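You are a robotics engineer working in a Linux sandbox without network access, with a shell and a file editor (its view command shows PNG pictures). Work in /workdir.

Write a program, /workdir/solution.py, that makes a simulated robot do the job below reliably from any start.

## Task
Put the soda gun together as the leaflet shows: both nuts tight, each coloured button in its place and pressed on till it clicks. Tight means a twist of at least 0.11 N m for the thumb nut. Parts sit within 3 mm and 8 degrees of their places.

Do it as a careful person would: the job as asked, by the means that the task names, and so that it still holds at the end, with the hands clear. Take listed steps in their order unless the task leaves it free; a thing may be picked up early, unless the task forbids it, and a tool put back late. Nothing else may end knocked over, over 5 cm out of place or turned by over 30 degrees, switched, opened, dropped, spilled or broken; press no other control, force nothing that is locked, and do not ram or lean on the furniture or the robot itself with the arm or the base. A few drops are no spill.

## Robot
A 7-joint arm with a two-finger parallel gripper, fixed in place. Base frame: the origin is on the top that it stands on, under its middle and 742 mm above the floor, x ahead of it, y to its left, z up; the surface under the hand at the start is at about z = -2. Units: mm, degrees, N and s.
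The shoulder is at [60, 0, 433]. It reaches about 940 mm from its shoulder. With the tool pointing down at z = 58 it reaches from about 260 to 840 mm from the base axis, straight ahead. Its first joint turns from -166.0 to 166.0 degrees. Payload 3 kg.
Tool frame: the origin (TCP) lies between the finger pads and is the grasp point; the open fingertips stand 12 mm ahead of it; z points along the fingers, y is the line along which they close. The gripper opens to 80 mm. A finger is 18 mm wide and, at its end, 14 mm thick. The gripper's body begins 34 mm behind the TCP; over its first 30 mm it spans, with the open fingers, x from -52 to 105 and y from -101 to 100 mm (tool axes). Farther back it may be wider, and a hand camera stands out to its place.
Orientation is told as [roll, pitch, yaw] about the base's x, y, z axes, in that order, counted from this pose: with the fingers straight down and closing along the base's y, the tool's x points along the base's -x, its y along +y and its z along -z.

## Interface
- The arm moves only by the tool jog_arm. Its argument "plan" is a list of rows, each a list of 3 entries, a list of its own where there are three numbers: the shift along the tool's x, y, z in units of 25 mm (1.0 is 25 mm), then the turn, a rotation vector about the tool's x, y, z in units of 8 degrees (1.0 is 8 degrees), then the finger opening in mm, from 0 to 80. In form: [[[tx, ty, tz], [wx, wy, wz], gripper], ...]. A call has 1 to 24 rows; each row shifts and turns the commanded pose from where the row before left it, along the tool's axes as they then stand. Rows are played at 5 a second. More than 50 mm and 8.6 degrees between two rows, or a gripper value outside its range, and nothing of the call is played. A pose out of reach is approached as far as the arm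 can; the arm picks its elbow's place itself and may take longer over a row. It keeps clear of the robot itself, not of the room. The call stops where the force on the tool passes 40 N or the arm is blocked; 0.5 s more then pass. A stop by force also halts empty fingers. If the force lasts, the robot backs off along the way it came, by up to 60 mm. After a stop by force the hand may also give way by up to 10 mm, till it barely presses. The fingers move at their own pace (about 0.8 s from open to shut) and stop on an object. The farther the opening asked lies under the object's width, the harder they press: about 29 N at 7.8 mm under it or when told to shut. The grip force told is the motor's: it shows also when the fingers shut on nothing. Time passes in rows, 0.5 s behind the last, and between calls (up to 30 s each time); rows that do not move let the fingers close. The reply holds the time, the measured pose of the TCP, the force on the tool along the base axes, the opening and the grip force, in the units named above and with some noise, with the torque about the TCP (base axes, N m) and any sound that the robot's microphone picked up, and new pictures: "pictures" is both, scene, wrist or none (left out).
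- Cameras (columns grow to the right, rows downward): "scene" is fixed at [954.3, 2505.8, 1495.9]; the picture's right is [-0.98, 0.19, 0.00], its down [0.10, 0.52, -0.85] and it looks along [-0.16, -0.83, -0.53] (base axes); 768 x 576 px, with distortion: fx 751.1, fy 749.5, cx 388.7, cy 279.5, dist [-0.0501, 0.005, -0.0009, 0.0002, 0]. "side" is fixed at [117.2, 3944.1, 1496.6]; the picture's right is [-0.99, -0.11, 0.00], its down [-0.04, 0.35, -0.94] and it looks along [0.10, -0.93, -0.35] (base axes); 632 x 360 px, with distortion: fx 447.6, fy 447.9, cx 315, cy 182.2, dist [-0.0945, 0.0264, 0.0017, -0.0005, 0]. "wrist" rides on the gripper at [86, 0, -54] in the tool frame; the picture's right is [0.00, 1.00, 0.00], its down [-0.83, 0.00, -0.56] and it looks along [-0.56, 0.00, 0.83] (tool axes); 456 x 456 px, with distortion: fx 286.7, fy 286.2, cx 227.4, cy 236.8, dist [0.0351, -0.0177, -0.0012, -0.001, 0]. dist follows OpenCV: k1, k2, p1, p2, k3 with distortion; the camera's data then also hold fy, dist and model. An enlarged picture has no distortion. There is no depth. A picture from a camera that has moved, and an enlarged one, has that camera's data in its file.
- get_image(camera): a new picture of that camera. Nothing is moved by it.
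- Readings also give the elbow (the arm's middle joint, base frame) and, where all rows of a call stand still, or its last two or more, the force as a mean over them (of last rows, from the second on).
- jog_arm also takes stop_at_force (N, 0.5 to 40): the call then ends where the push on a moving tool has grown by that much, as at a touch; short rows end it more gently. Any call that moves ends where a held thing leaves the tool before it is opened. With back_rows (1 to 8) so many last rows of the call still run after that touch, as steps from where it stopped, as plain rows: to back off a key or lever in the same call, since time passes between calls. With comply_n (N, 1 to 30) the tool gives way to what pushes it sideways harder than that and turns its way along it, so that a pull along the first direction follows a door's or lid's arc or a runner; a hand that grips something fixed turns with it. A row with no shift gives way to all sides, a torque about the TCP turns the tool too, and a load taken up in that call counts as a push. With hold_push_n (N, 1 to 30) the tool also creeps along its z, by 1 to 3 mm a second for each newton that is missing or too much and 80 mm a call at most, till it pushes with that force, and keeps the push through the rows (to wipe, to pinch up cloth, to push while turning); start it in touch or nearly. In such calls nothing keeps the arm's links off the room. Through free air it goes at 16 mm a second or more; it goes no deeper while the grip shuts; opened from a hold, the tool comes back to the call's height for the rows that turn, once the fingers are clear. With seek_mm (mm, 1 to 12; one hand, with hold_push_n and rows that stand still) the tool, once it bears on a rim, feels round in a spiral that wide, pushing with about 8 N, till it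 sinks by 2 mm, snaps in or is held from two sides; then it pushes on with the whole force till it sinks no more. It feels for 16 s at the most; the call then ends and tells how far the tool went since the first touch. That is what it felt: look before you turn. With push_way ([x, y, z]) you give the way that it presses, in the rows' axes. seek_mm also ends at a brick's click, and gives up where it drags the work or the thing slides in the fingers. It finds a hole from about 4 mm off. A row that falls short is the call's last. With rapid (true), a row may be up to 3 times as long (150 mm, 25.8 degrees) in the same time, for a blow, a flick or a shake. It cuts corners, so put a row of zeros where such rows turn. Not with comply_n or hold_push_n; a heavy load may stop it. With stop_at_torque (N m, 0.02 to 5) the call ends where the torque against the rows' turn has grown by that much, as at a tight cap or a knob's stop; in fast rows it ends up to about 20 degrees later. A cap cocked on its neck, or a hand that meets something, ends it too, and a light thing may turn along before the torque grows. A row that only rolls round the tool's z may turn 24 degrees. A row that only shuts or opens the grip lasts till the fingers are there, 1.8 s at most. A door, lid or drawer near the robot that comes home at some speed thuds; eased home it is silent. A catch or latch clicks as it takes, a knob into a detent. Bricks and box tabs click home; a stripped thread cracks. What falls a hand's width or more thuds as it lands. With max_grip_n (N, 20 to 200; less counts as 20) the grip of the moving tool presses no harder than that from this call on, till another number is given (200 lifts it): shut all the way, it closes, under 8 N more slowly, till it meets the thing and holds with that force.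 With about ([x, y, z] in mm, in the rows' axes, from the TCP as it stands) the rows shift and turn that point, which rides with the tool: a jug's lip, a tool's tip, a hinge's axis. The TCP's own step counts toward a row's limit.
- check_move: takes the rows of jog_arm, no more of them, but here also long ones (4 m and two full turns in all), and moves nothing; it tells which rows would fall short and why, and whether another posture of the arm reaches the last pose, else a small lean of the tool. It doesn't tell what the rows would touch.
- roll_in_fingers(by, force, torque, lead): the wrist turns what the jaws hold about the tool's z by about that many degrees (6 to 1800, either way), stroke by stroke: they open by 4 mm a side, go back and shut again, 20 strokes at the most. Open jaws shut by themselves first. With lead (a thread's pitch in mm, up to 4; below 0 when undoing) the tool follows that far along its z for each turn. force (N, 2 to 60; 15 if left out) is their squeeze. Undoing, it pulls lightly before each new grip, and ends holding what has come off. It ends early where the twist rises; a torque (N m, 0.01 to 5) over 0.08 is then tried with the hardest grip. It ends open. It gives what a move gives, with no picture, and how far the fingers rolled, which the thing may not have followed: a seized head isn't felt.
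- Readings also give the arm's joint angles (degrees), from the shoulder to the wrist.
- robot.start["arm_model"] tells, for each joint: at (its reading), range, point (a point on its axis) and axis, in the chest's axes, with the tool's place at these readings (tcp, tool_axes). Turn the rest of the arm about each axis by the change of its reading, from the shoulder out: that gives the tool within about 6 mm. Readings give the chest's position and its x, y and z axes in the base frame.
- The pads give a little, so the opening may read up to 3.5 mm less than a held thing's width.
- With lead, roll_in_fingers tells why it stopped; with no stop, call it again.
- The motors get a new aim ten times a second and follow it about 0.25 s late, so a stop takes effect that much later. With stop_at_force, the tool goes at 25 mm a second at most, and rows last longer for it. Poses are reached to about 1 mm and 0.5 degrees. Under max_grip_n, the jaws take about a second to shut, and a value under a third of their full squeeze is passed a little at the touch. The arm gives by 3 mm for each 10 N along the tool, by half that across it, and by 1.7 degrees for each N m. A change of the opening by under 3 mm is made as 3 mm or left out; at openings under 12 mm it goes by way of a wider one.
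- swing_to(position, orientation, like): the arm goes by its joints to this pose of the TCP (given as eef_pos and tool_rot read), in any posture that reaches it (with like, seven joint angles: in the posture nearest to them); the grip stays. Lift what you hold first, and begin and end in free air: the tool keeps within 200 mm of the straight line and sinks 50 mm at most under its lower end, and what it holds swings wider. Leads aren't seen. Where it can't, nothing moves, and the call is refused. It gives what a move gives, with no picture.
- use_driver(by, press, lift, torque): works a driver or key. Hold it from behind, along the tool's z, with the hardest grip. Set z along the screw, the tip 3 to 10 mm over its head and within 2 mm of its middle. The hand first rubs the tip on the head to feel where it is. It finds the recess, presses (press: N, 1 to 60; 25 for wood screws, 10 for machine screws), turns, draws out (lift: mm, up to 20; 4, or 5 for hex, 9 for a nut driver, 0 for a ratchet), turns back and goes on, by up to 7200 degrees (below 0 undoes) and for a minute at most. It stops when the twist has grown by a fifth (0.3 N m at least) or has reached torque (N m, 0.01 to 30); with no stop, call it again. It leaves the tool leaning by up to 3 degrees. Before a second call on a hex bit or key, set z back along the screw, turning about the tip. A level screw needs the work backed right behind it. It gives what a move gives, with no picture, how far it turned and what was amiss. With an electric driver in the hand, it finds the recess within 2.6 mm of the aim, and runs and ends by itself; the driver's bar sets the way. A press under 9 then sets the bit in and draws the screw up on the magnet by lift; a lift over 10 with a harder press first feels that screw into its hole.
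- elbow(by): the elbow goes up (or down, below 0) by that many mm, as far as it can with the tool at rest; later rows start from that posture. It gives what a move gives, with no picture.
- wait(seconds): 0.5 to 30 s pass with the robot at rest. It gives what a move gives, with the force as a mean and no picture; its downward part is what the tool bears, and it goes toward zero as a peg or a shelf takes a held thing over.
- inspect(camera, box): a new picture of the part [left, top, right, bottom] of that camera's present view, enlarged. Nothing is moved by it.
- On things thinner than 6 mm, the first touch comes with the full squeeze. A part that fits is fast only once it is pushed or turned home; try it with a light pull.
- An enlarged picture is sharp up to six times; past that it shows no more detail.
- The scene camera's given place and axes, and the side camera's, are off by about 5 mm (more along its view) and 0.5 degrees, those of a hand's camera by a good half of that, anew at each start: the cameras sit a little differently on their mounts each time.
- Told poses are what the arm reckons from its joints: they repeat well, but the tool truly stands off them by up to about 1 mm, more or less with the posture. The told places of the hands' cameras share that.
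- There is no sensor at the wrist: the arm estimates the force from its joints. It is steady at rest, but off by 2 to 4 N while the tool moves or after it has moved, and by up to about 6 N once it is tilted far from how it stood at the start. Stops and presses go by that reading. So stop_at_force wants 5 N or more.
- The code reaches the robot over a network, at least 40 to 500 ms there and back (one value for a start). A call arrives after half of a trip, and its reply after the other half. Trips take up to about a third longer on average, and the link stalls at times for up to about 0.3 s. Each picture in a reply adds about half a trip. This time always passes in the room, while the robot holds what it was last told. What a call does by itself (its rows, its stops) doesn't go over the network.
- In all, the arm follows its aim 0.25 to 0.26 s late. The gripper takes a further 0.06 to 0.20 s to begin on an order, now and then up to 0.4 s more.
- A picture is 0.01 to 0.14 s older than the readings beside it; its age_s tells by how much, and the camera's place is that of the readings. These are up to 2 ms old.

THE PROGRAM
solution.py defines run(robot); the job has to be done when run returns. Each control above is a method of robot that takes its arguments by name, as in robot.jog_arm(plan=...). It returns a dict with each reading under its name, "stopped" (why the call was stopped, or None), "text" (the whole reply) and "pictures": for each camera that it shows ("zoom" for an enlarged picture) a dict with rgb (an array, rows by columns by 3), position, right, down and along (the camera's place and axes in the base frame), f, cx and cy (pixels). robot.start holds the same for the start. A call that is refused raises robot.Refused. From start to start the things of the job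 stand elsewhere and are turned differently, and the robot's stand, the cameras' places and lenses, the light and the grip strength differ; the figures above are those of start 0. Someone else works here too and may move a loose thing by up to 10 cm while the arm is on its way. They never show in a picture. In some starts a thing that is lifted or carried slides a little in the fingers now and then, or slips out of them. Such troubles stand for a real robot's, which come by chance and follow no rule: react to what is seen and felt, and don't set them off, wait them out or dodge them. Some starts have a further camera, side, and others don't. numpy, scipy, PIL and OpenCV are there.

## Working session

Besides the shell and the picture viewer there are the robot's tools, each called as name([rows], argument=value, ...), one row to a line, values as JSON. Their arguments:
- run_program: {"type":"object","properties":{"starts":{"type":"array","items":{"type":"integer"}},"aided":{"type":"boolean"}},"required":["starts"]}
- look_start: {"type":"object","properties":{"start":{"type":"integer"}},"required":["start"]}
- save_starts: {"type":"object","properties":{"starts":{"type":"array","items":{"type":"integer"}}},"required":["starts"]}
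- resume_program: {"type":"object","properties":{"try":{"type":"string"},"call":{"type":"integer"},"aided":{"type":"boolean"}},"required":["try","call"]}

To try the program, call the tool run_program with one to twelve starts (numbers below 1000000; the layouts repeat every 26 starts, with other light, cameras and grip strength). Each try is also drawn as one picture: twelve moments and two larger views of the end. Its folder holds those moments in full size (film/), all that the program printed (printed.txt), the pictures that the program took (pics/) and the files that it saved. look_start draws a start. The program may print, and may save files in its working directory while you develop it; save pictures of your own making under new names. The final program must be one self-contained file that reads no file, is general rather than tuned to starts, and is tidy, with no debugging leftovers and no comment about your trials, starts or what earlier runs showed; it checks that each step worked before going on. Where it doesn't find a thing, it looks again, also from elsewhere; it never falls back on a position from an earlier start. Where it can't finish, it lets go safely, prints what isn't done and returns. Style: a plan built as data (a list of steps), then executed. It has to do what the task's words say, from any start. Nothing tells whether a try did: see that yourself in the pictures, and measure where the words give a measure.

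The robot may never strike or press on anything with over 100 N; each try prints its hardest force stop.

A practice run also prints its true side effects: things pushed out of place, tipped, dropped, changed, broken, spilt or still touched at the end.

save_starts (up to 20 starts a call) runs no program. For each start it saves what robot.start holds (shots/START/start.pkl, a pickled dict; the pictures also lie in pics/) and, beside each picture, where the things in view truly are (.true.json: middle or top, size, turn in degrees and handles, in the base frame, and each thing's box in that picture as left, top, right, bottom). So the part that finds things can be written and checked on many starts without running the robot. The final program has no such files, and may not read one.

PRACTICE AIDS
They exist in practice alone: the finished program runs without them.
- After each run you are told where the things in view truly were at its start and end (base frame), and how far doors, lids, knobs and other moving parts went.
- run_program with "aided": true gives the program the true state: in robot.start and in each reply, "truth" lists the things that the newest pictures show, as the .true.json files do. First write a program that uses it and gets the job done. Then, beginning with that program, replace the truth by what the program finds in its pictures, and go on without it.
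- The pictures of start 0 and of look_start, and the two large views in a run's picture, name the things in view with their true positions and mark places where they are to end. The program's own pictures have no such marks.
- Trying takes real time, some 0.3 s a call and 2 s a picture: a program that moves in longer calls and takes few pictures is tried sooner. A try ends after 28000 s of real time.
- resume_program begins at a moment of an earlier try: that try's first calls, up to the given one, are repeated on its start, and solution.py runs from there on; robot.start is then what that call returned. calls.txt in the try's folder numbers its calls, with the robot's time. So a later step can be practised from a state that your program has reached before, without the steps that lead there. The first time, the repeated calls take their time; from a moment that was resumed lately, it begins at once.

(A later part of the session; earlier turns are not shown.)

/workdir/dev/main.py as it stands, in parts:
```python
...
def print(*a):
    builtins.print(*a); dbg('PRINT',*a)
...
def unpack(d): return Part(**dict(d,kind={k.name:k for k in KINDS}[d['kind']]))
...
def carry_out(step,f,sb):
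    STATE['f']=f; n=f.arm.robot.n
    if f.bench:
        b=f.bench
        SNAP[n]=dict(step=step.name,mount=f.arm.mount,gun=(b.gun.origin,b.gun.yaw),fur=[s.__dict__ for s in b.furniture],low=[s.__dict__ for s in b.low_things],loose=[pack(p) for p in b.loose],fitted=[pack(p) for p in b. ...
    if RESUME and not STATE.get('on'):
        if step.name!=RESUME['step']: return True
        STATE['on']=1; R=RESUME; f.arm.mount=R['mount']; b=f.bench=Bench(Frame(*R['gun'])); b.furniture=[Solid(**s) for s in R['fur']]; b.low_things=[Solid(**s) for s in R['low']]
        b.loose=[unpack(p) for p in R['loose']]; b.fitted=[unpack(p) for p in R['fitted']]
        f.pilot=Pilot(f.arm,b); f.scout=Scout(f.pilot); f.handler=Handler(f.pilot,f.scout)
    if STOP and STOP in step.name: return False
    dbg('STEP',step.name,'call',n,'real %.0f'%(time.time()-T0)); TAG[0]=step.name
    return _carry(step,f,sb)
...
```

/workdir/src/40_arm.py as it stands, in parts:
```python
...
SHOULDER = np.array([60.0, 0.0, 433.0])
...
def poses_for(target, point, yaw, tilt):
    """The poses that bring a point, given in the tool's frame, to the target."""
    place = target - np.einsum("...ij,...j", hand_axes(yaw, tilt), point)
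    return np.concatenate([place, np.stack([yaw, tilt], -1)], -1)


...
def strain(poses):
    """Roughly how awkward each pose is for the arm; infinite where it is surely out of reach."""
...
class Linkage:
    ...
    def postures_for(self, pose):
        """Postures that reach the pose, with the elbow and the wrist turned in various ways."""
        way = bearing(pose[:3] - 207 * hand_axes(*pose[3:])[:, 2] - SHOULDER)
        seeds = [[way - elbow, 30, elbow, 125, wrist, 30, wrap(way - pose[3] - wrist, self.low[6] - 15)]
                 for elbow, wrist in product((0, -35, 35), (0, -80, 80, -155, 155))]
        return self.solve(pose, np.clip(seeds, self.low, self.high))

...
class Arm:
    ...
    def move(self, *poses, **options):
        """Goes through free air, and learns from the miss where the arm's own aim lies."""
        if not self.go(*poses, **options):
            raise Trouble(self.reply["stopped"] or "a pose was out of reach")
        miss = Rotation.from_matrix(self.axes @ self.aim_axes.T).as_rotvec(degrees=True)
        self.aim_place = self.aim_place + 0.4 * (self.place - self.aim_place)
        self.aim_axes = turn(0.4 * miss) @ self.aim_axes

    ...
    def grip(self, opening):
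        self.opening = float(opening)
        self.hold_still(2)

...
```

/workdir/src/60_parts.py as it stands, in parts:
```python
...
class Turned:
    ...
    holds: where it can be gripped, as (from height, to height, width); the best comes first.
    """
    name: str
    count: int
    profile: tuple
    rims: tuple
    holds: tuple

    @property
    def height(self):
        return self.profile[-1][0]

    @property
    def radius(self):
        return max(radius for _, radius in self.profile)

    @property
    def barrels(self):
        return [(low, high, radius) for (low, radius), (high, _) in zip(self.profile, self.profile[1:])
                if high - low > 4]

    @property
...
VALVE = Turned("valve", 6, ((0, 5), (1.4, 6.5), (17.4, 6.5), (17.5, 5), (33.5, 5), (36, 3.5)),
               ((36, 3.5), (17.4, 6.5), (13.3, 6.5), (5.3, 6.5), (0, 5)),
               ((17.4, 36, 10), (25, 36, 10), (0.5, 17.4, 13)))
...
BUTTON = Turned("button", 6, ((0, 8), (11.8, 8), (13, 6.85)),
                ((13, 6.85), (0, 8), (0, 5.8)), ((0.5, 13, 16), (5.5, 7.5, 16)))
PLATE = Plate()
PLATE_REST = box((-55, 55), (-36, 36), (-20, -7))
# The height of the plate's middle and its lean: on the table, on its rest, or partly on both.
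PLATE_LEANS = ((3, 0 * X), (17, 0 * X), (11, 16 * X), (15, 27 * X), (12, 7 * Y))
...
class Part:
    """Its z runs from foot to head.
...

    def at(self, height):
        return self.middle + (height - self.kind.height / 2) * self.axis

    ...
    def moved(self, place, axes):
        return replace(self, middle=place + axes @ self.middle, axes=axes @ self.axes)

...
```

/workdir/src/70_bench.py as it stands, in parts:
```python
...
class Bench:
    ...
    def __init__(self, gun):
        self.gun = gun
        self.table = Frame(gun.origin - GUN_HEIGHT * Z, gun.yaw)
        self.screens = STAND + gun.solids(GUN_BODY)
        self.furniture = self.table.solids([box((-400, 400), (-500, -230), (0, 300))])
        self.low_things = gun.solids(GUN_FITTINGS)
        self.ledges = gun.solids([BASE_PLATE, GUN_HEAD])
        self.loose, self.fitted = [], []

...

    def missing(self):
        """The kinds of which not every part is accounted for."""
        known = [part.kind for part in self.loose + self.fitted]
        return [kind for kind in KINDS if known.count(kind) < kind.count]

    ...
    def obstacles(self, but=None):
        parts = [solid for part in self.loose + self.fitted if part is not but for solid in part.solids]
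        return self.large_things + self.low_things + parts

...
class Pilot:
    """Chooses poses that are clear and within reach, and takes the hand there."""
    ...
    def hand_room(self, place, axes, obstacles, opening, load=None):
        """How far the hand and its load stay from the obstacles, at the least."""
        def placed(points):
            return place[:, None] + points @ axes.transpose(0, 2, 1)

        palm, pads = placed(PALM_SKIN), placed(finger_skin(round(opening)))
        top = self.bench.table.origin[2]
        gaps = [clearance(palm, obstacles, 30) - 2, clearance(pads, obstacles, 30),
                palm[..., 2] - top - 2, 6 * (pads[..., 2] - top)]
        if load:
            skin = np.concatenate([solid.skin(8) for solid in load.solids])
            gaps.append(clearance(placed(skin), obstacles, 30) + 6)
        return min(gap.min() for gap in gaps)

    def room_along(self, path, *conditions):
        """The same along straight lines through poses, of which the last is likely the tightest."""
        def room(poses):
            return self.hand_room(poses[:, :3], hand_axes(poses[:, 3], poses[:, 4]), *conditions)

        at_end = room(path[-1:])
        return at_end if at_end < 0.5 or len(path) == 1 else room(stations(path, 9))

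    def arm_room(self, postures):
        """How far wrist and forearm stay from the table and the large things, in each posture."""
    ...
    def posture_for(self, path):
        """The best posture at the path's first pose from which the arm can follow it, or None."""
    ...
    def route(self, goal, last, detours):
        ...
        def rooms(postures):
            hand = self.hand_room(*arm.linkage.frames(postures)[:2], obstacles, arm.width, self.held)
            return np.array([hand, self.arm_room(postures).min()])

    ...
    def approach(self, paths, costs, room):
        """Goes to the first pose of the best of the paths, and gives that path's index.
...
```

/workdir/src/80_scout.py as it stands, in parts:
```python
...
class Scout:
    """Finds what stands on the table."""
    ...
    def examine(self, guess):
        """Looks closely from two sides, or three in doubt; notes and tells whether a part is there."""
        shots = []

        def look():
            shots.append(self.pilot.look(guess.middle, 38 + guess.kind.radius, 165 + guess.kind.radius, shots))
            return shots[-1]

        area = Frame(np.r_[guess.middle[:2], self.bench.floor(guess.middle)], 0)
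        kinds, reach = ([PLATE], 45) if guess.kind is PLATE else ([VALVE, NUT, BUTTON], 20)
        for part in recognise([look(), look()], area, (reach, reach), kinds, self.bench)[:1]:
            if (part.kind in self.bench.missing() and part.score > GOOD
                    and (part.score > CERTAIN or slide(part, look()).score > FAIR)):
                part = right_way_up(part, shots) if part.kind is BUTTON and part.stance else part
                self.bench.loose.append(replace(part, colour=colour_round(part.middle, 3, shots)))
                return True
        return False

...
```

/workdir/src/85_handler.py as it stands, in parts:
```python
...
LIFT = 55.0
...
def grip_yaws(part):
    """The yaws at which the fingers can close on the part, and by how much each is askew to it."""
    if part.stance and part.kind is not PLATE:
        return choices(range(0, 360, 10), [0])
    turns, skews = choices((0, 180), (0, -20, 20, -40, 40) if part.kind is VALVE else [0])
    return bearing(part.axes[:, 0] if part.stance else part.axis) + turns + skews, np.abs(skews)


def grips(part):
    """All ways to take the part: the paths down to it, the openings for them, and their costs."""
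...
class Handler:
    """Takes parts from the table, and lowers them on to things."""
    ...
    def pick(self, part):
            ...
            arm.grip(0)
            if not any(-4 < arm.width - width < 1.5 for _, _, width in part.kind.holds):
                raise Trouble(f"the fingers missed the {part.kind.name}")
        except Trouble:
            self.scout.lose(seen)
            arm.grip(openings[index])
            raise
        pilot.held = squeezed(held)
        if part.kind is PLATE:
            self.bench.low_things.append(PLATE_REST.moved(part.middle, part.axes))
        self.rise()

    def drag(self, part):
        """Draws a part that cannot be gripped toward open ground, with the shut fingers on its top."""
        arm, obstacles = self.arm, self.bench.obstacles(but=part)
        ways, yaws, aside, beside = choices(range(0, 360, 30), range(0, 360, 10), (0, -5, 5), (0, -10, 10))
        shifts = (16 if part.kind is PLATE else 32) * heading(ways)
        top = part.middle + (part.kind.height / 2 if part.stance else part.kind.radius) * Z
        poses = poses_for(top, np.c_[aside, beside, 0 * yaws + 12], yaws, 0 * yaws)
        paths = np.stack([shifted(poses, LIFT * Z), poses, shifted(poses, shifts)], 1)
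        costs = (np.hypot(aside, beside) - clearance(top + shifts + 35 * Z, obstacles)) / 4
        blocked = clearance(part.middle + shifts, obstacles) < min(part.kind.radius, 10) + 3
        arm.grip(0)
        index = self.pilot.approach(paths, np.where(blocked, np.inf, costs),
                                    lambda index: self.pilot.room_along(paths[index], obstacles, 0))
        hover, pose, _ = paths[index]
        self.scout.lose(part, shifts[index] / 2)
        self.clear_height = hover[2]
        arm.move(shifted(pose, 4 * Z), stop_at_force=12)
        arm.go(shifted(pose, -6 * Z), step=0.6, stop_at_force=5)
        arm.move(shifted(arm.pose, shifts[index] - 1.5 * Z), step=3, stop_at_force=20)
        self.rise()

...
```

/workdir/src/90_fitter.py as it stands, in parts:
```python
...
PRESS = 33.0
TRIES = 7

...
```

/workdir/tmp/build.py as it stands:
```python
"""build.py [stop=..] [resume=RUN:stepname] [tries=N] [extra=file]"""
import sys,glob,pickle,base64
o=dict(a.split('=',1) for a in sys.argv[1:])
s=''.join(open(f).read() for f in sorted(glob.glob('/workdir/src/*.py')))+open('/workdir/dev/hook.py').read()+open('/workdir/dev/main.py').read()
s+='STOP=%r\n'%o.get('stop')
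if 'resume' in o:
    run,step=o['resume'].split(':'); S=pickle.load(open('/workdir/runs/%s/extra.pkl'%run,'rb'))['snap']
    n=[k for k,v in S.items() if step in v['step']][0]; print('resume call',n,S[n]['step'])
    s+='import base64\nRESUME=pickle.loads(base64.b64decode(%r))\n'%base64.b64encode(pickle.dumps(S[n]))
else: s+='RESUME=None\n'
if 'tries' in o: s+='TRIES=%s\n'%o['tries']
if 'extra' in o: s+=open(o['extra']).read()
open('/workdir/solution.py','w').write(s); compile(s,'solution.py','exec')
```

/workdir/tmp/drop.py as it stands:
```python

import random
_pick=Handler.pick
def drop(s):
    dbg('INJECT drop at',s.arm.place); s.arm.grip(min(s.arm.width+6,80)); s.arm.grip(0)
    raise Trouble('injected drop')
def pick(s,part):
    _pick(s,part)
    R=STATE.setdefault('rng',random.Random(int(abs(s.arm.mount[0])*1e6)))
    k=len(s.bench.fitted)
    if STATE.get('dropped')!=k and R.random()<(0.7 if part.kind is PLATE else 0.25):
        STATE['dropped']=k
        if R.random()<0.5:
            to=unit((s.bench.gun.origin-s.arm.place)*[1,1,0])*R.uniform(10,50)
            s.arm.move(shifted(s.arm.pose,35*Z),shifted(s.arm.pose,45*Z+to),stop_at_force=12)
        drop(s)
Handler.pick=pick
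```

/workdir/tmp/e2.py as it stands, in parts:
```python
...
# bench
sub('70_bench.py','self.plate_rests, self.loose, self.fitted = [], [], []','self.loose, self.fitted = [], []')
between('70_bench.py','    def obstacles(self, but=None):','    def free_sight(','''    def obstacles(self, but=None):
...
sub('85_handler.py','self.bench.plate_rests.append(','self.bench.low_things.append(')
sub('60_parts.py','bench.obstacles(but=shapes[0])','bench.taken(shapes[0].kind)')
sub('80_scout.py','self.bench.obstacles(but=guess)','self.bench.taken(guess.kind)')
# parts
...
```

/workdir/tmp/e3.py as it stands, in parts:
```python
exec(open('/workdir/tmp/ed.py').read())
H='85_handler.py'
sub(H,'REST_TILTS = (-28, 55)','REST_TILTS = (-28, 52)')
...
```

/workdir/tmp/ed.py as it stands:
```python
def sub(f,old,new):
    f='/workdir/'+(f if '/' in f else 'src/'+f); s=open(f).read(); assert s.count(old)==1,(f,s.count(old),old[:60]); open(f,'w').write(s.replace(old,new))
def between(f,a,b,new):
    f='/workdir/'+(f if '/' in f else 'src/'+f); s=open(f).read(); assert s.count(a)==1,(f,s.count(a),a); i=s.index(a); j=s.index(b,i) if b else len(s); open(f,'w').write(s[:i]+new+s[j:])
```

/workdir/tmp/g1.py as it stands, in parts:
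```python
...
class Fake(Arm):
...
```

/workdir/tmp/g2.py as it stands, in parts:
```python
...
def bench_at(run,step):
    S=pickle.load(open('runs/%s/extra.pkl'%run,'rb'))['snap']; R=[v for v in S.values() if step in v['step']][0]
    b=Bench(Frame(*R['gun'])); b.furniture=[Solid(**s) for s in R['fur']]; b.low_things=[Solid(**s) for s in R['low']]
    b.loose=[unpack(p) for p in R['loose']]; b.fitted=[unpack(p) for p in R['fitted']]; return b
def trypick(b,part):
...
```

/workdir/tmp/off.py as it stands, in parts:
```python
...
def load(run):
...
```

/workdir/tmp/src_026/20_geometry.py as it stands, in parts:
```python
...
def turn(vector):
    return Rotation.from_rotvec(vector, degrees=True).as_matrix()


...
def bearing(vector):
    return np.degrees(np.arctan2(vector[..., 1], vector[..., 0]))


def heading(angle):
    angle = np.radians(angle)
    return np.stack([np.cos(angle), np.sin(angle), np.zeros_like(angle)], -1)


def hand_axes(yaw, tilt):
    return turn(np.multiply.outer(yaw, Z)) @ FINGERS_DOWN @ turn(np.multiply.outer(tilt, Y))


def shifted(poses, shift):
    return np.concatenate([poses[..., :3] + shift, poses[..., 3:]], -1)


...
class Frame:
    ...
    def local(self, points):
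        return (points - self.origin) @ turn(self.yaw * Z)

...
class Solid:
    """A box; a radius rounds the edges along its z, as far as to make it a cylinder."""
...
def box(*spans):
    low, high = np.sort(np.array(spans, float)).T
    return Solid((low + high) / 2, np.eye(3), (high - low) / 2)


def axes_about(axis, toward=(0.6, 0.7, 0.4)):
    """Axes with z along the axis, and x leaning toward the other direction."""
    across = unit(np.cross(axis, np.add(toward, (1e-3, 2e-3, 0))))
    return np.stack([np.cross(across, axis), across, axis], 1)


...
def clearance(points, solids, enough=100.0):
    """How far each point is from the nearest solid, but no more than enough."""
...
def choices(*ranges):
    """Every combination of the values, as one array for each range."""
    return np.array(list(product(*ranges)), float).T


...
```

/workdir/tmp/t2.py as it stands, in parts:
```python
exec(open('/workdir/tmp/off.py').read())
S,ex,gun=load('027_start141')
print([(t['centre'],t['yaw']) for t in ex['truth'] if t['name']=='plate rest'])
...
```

```bash
cd /workdir && sed -i 's/^if 1:/if not globals().get("LIB"):/' tmp/g2.py && cat > tmp/g3.py <<'E'
LIB=1; exec(open('/workdir/tmp/g2.py').read())
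PL=pickle.load(open('tmp/pl.pkl','rb'))
for (run,i),(m,a) in list(PL.items())[::2]:
    b=bench_at(run,'button plate'); old=[p for p in b.loose if p.kind is PLATE][0]; b.loose.remove(old); rest=PLATE_REST.moved(old.middle,old.axes)
    part=Part(PLATE,m,a); paths,op,costs=grips(part); pilot=Pilot(Fake(start),b)
    G=dict(scr=b.screens,fur=b.furniture,low=b.low_things,rest=[rest],parts=[s for p in b.loose+b.fitted for s in p.solids])
    R=np.array([[pilot.room_along(paths[k][-1:],g,op[k]) for g in G.values()] for k in range(len(paths))])
    print(run,b.table.local(m).round(),bearing(a[:,0])-b.gun.yaw,'rest',b.table.local(old.middle).round(),list(G))
    for k in np.argsort(-R.min(1))[:12:3]: print('  ',b.table.local(paths[k,-1,:3]).round(1),paths[k,-1,4],op[k],R[k].round(1))
    for k in np.argsort(-R[:,:2].min(1))[:12:3]: print(' L',b.table.local(paths[k,-1,:3]).round(1),paths[k,-1,4],op[k],R[k].round(1))
b=bench_at('031_start216','valve 6'); p=[p for p in b.loose if p.kind is VALVE][0]; b.loose.remove(p)
paths,op,costs=grips(p); print(p.middle,norm((p.middle-SHOULDER)[:2]),bearing(p.middle-SHOULDER),bearing(p.axis))
st=strain(paths[:,-1]); print(set(map(tuple,paths[np.isfinite(st),-1,3:].round())))
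E
python3 tmp/g3.py
```

```text
031_start212 [102. -72.  13.] -182.1865292257494 rest [ 135. -126.   16.] ['scr', 'fur', 'low', 'rest', 'parts']
   [ 82.4 -72.4  15.2] 52.0 59.0 [-4.9  3.  -0.7 -2.4  3. ]
   [ 82.4 -72.4  15.2] 52.0 70.0 [-4.9  3.  -0.7 -2.4  3. ]
   [159.1 -75.3  15.4] 45.0 59.0 [ 3.4  3.4 -4.  -5.   3.4]
   [157.  -75.2  12.6] 0.0 59.0 [ 3.4  3.4 -4.1 -5.   3.4]
 L [103.9 -73.2  15.7] 38.0 59.0 [ 4.1  4.1  1.2 -5.2  4.1]
 L [103.9 -73.2  15.7] 38.0 59.0 [ 4.1  4.1  1.2 -5.2  4.1]
 L [104.1 -73.2  15.5] 45.0 59.0 [ 4.1  4.1  0.9 -5.   4.1]
 L [115.1 -73.6  15.5] 45.0 59.0 [ 4.  4.  4. -5.  4.]
031_start213 [ 124. -100.   10.] -152.57889278777904 rest [ 178. -143.   18.] ['scr', 'fur', 'low', 'rest', 'parts']
   [  92.7 -117.    15.1] 52.0 70.0 [2.9 2.9 2.9 0.4 0. ]
   [  92.7 -117.    15.1] 52.0 59.0 [ 2.9  2.9  2.9  0.4 -0.2]
   [  92.9 -116.9   15.5] 45.0 59.0 [ 4.   4.   4.  -0.7  1.2]
   [  92.9 -116.9   15.5] 45.0 70.0 [ 4.   4.   4.  -0.7  1.3]
 L [174.8 -74.4  15.6] 45.0 59.0 [ 4.6  4.6 -2.4 -6.1  4.6]
 L [174.8 -74.4  15.6] 45.0 59.0 [ 4.6  4.6 -2.4 -6.1  4.6]
 L [174.2 -74.7  15.6] 28.0 70.0 [ 4.6  4.6 -1.3 -6.1  4.6]
 L [174.2 -74.7  15.6] 28.0 70.0 [ 4.6  4.6 -1.3 -6.1  4.6]
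031_start217 [ 113. -102.    3.] -179.11762468039046 rest [ 108. -154.   16.] ['scr', 'fur', 'low', 'rest', 'parts']
   [ 115.2 -102.3   15.8] 45.0 59.0 [ 5.7  5.7 -3.5 -5.   5.7]
   [ 115.2 -102.3   15.8] 45.0 70.0 [ 5.7  5.7 -3.5 -5.   5.7]
   [ 104.2 -102.5   15.8] 45.0 59.0 [ 5.3  5.8  1.6 -5.   5.8]
   [ 104.2 -102.5   15.8] 45.0 70.0 [ 5.3  5.8  1.6 -5.   5.8]
 L [ 114.9 -102.3   15.9] 38.0 59.0 [ 5.7  5.7 -2.4 -5.3  5.7]
 L [ 114.9 -102.3   15.9] 38.0 70.0 [ 5.7  5.7 -2.4 -5.3  5.7]
 L [ 115.2 -102.3   15.8] 45.0 59.0 [ 5.7  5.7 -3.5 -5.   5.7]
 L [ 115.2 -102.3   15.8] 45.0 59.0 [ 5.7  5.7 -3.5 -5.   5.7]
[773.69 470.66  -1.72] 854.9132047869322 33.40336737977772 17.50497316393553
{(18.0, -28.0), (198.0, 45.0), (198.0, 52.0), (218.0, 52.0), (198.0, 38.0), (238.0, 45.0), (218.0, 45.0), (238.0, 38.0), (198.0, 28.0), (218.0, 38.0), (218.0, 28.0), (38.0, -28.0)}
```

```bash
cd /workdir && cat > tmp/g3.py <<'E'
LIB=1; exec(open('/workdir/tmp/g2.py').read())
b=bench_at('031_start216','valve 6'); p=[p for p in b.loose if p.kind is VALVE][0]; b.loose.remove(p)
paths,op,costs=grips(p); pilot=Pilot(Fake(start),b)
st=strain(paths[:,-1])
G=dict(scr=b.screens,fur=b.furniture,low=b.low_things,parts=[s for p in b.loose+b.fitted for s in p.solids])
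best={}
for k in np.flatnonzero(np.isfinite(st)):
    key=tuple(paths[k,-1,3:].round()); R=np.array([pilot.room_along(paths[k][-1:],g,op[k]) for g in G.values()]); n=len(pilot.arm.linkage.postures_for(paths[k,-1])) if op[k]>25 else 0
    if key not in best or (n>0,R.min())>best[key][0]: best[key]=((n>0,R.min()),R.round(1),k)
for k,v in sorted(best.items()): print(k,v[0][0],v[1],pilot.posture_for(paths[v[2]]), pilot.arm_room(pilot.arm.linkage.postures_for(paths[v[2],-1])).max() if v[0][0] else '')
E
python3 tmp/g3.py
```

```text
(18.0, -28.0) False [ 9.6  9.6 -4.4  9.6] None 
(38.0, -28.0) False [9.6 9.6 9.6 9.6] None 
(198.0, 28.0) False [9.7 9.7 9.7 9.7] None 
(198.0, 38.0) False [9.7 9.7 8.3 9.7] None 
(198.0, 45.0) False [ 9.7  9.7 -0.9  9.7] None 
(198.0, 52.0) False [ 3.9  3.9 -4.6  3.9] None 
(218.0, 28.0) False [9.7 9.7 9.7 9.7] None 
(218.0, 38.0) False [9.7 9.7 9.7 9.7] None 
(218.0, 45.0) False [9.7 9.7 9.7 9.7] None 
(218.0, 52.0) False [3.9 3.9 3.9 3.9] None 
(238.0, 38.0) False [9.7 9.7 9.7 9.7] None 
(238.0, 45.0) False [9.7 9.7 9.7 9.7] None 
```

```bash
cd /workdir && cat > tmp/e4.py <<'E'
exec(open('/workdir/tmp/ed.py').read())
H='85_handler.py'
sub('60_parts.py','PLATE_REST = box((-55, 55), (-36, 36), (-20, -7))\n','''PLATE_REST = [box(along, (-half, half), (-20, -7)) for along, half in (((-54, -37), 36), ((-37, 37), 7),
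                                                                       ((37, 54), 36))]
''')
sub('60_parts.py','''    def at(self, height):
        return self.middle + (height''','''    @property
    def skin(self):
        return np.concatenate([solid.skin(8) for solid in self.solids])

    def at(self, height):
        return self.middle + (height''')
sub(H,'''        if part.kind is PLATE:
            self.bench.low_things.append(PLATE_REST.moved(part.middle, part.axes))
''','')
sub('70_bench.py','self.loose, self.fitted = [], []','self.plate_rest, self.loose, self.fitted = [], [], []')
sub('70_bench.py','return self.large_things + self.low_things + parts','return self.large_things + self.low_things + self.plate_rest + parts')
sub('70_bench.py','''    def missing(self):''','''    def add(self, part):
        """Notes a loose part; where the plate is first seen, its rest is under it."""
        self.loose.append(part)
        if part.kind is PLATE and not self.plate_rest:
            self.plate_rest = [solid.moved(part.middle, part.axes) for solid in PLATE_REST]

    def missing(self):''')
sub('80_scout.py','self.bench.loose.append(replace(','self.bench.add(replace(')
sub('70_bench.py','''        """How far the hand and its load stay from the obstacles, at the least."""''','''        """How far the hand and its load stay from the obstacles, in each of its places."""''')
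sub('70_bench.py','''            skin = np.concatenate([solid.skin(8) for solid in load.solids])
            gaps.append(clearance(placed(skin), obstacles, 30) + 6)
        return min(gap.min() for gap in gaps)''','''            gaps.append(clearance(placed(load.skin), obstacles, 30) + 6)
        return np.concatenate(gaps, 1).min(1)''')
sub('70_bench.py','''        """The same along straight lines''','''        """The least of that along straight lines''')
sub('70_bench.py','hand_axes(poses[:, 3], poses[:, 4]), *conditions)','hand_axes(poses[:, 3], poses[:, 4]), *conditions).min()')
sub('70_bench.py','np.array([hand, self.arm_room','np.array([hand.min(), self.arm_room')
between(H,'    def drag(self, part):','        hover, pose, _ = paths[index]','''    def drag_costs(self, part, shifts):
        """Low for short shifts that give the fingers room; infinite where the part would hit something."""
        obstacles, (paths, openings, _) = self.bench.obstacles(but=part), grips(part)
        poses = np.unique(paths[paths[:, -1, 4] == 0, -1], axis=0)
        poses, costs = poses[::len(poses) // 60 + 1], []
        for shift in shifts:
            gaps = clearance(part.skin + np.linspace(0, shift, 6)[:, None], obstacles)
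            rooms = self.pilot.hand_room(poses[:, :3] + shift, hand_axes(*poses[:, 3:].T), obstacles, openings[0])
            blocked = (gaps < gaps[0].clip(max=0) - 2).any()
            costs.append(np.inf if blocked else norm(shift) / 8 - 2 * min(rooms.max(), 5))
        return np.array(costs)

    def drag(self, part):
        """Draws a part that cannot be gripped toward open ground, with the shut fingers on its top."""
        arm, obstacles = self.arm, self.bench.obstacles(but=part)
        lengths, ways = choices((16, 30, 44), range(0, 360, 30))
        shifts = lengths[:, None] * heading(ways + grip_yaws(part)[0][0])
        which, yaws, aside, beside = choices(range(len(shifts)), range(0, 360, 15), (0, -5, 5),
                                             (0, -10, 10)).astype(int)
        shifts, costs = shifts[which], self.drag_costs(part, shifts)[which] + np.hypot(aside, beside) / 4
        top = part.middle + (part.kind.height / 2 if part.stance else part.kind.radius) * Z
        poses = poses_for(top, np.c_[aside, beside, 0 * yaws + 12], yaws, 0 * yaws)
        paths = np.stack([shifted(poses, LIFT * Z), poses, shifted(poses, shifts)], 1)
        arm.grip(0)
        index = self.pilot.approach(paths, costs, lambda index: self.pilot.room_along(paths[index], obstacles, 0))
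''')
sub(H,'arm.move(shifted(pose, 4 * Z), stop_at_force=12)','arm.move(shifted(pose, 9 * Z), stop_at_force=12)')
E
python3 tmp/e4.py; cat > tmp/g3.py <<'E'
LIB=1; exec(open('/workdir/tmp/g2.py').read())
Fake.grip=Fake.move=Fake.go=lambda s,*a,**k:True
def trydrag(b,part):
    pilot=Pilot(Fake(start),b); sc=Scout(pilot); h=Handler(pilot,sc); h.rise=lambda:0; t=time.time()
    try: h.drag(part)
    except NoWay: print('   drag NOWAY %.0fs'%(time.time()-t)); return
    sh=2*(sc.last_seen[0].middle-part.middle)*[1,1,0]; print('   drag',(sh@turn(b.gun.yaw*Z)).round(),'%.0fs'%(time.time()-t),end=' '); trypick(b,replace(part,middle=part.middle+sh))
PL=pickle.load(open('tmp/pl.pkl','rb'))
def plate_bench(run):
    b=bench_at(run,'button plate'); old=[p for p in b.loose if p.kind is PLATE][0]; b.loose.remove(old); b.add(old); b.loose.remove(old); return b,old
for (run,i),(m,a) in list(PL.items())[1:]:
    b,old=plate_bench(run); print(run,i,end=' '); trypick(b,Part(PLATE,m,a)); trydrag(b,Part(PLATE,m,a))
for run in ('029_start189','027_start141','026_start7'):
    b,old=plate_bench(run); print(run,end=' '); trypick(b,old); trydrag(b,old)
b=bench_at('031_start220','red')
for a in (0,45,90,135):
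    p=Part(BUTTON,b.gun.at([-192.4,77.6,-62]),axes_about(heading(a+b.gun.yaw))); print(a,end=' '); trypick(b,p); trydrag(b,p)
for x,y in ((0,30),(-90,10),(-140,-30),(80,-28)):
    p=Part(BUTTON,b.gun.at([x,y,-60.5]),np.eye(3)); print(x,y,end=' '); trypick(b,p); trydrag(b,p)
E
timeout 560 python3 tmp/g3.py | grep -v lower | cut -c1-170
```

```text
031_start212 122 grip [146.  -74.3  12.8] [5. 0.] cost 24 op 59 room 1.1 held [-44.   0.  -0.] [ 0.   -0.4  -0.92] lean 0 rest 0 2s
   drag [ 9. 14.  0.] 1s grip [132.6 -59.9  12.8] [5. 0.] cost 11 op 70 room 5.1 held [-22.   0.   0.] [ 0.   -0.4  -0.92] lean 0 rest 0 0s
031_start213 95 grip [155.  -84.7  15.7] [74. 38.] cost 21 op 70 room 4.1 held [24.   0.  25.9] [ 0.59  0.3  -0.75] lean 38 rest 38 1s
   drag [ -1. -16.   0.] 1s grip [  94.1 -131.9   12.7] [74.  0.] cost 16 op 70 room 3.9 held [-33.    0.    2.5] [ 0.    0.3  -0.95] lean 0 rest 0 1s
031_start213 99 grip [155.1 -84.7  15.7] [74. 38.] cost 21 op 70 room 4.1 held [24.1  0.  25.8] [ 0.59  0.3  -0.75] lean 38 rest 38 1s
   drag [-39. -20.   0.] 1s grip [  46.  -141.2   12.8] [74.  0.] cost 22 op 70 room 4.5 held [-44.    0.    2.6] [-0.    0.3  -0.95] lean -0 rest -0 1s
031_start217 96 NOWAY 1s
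   drag [-0. 16.  0.] 1s grip [124.6 -86.2  14.8] [320.  15.] cost 9 op 59 room 4.8 held [ 8.2  0.  14.7] [ 0.26  0.   -0.97] lean 15 rest 15 0s
031_start217 101 grip [130.3 -93.   12.9] [320.   0.] cost 24 op 59 room 1.3 held [44.   0.  10.1] [-0.  0. -1.] lean -0 rest -0 1s
   drag [14.  8.  0.] 1s grip [122.8 -85.1  14.9] [320.  15.] cost 13 op 70 room 3.8 held [18.9  0.  17.5] [ 0.26  0.   -0.97] lean 15 rest 15 0s
029_start189 NOWAY 1s
   drag [12. 11.  0.] 0s grip [ 171.2 -119.2   28.3] [65. 15.] cost 2 op 70 room 3.4 held [-2.4  0.  11.9] [ 0.26 -0.   -0.97] lean 15 rest 15 0s
027_start141 grip [ 176.3 -179.1   30.8] [47. 28.] cost 26 op 70 room 0.9 held [34.   0.  32.8] [ 0.47  0.   -0.88] lean 28 rest 28 2s
   drag [14.  8.  0.] 0s grip [ 167.9 -171.3   30.8] [47. 28.] cost 14 op 70 room 5.2 held [14.6  0.  22.5] [ 0.47  0.   -0.88] lean 28 rest 28 0s
026_start7 grip [ 158.1 -132.1   28.3] [65. 15.] cost 2 op 70 room 10.0 held [-2.4  0.  11.9] [ 0.26  0.   -0.97] lean 15 rest 15 0s
   drag [16.  4.  0.] 0s grip [ 172.9 -128.4   26.4] [65.  0.] cost 0 op 70 room 10.0 held [ 0.   0.  10.2] [ 0.  0. -1.] lean 0 rest 0 0s
0 grip [-198.3   77.6   16.5] [135.  52.] cost 42 op 34 room 2.5 held [-3.1  0.   9.8] [ 0.62 -0.    0.79] lean 142 rest 52 1s
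   drag [ 0. 44.  0.] 0s grip [-190.1  121.6   15.9] [135. -15.] cost 13 op 34 room 4.3 held [-0.1  0.   8.2] [ 0.97  0.   -0.26] lean 75 rest 52 0s
45 grip [-187.1   82.9   16.5] [ 0. 52.] cost 22 op 23 room 1.8 held [-2.   0.  11.2] [-0.62 -0.   -0.79] lean -38 rest -28 0s
   drag [-8. 29.  0.] 0s grip [-197.4  109.3   16.5] [ 0. 52.] cost 16 op 34 room 4.3 held [-4.3  0.   8.3] [-0.62 -0.   -0.79] lean -38 rest -28 0s
90 grip [-192.4   85.5   16.8] [225. -28.] cost 12 op 34 room 3.1 held [-2.8  0.  11.5] [ 0.88 -0.   -0.47] lean 62 rest 52 0s
   drag [ 8. 14.  0.] 0s grip [-184.4   94.4   16.8] [225. -28.] cost 9 op 34 room 6.5 held [1.6 0.  9.2] [ 0.88 -0.   -0.47] lean 62 rest 52 0s
135 grip [-194.    79.2   15.9] [270. -15.] cost 13 op 34 room 5.5 held [-0.1  0.   8.2] [ 0.97 -0.   -0.26] lean 75 rest 52 0s
   drag [15.  4.  0.] 0s grip [-178.6   83.4   15.9] [270. -15.] cost 13 op 34 room 7.1 held [-0.1  0.   8.2] [ 0.97 -0.   -0.26] lean 75 rest 52 0s
0 30 grip [ 0.6 36.8 21. ] [40. 38.] cost 12 op 34 room 3.0 held [-1.7  0.  13.3] [ 0.62  0.   -0.79] lean 38 rest 38 21s
   drag NOWAY 11s
-90 10 NOWAY 28s
   drag NOWAY 10s
-140 -30 grip [-140.5  -35.8   24.9] [ 40. -15.] cost 10 op 34 room 1.5 held [-1.6  0.  16.4] [-0.26  0.   -0.97] lean -15 rest -15 21s
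   drag NOWAY 15s
80 -28 grip [ 81.7 -34.2  20.8] [ 60. -28.] cost 10 op 34 room 3.0 held [-0.3  0.  13. ] [-0.47  0.   -0.88] lean -28 rest -28 17s
   drag NOWAY 19s
```

```bash
cd /workdir && sed -i 's/^TRIES = 7/TRIES = 9/' src/90_fitter.py && python3 - <<'E'
exec(open('/workdir/tmp/ed.py').read())
sub('dev/main.py',"low=[s.__dict__ for s in b.low_things],","low=[s.__dict__ for s in b.low_things],rest=[s.__dict__ for s in b.plate_rest],")
sub('dev/main.py',"        b.loose=[unpack(p) for p in R['loose']]","        b.plate_rest=[Solid(**s) for s in R.get('rest',[])]\n        b.loose=[unpack(p) for p in R['loose']]")
E
python3 tmp/build.py extra=tmp/drop.py tries=7 && echo ok
```

```text
ok
```

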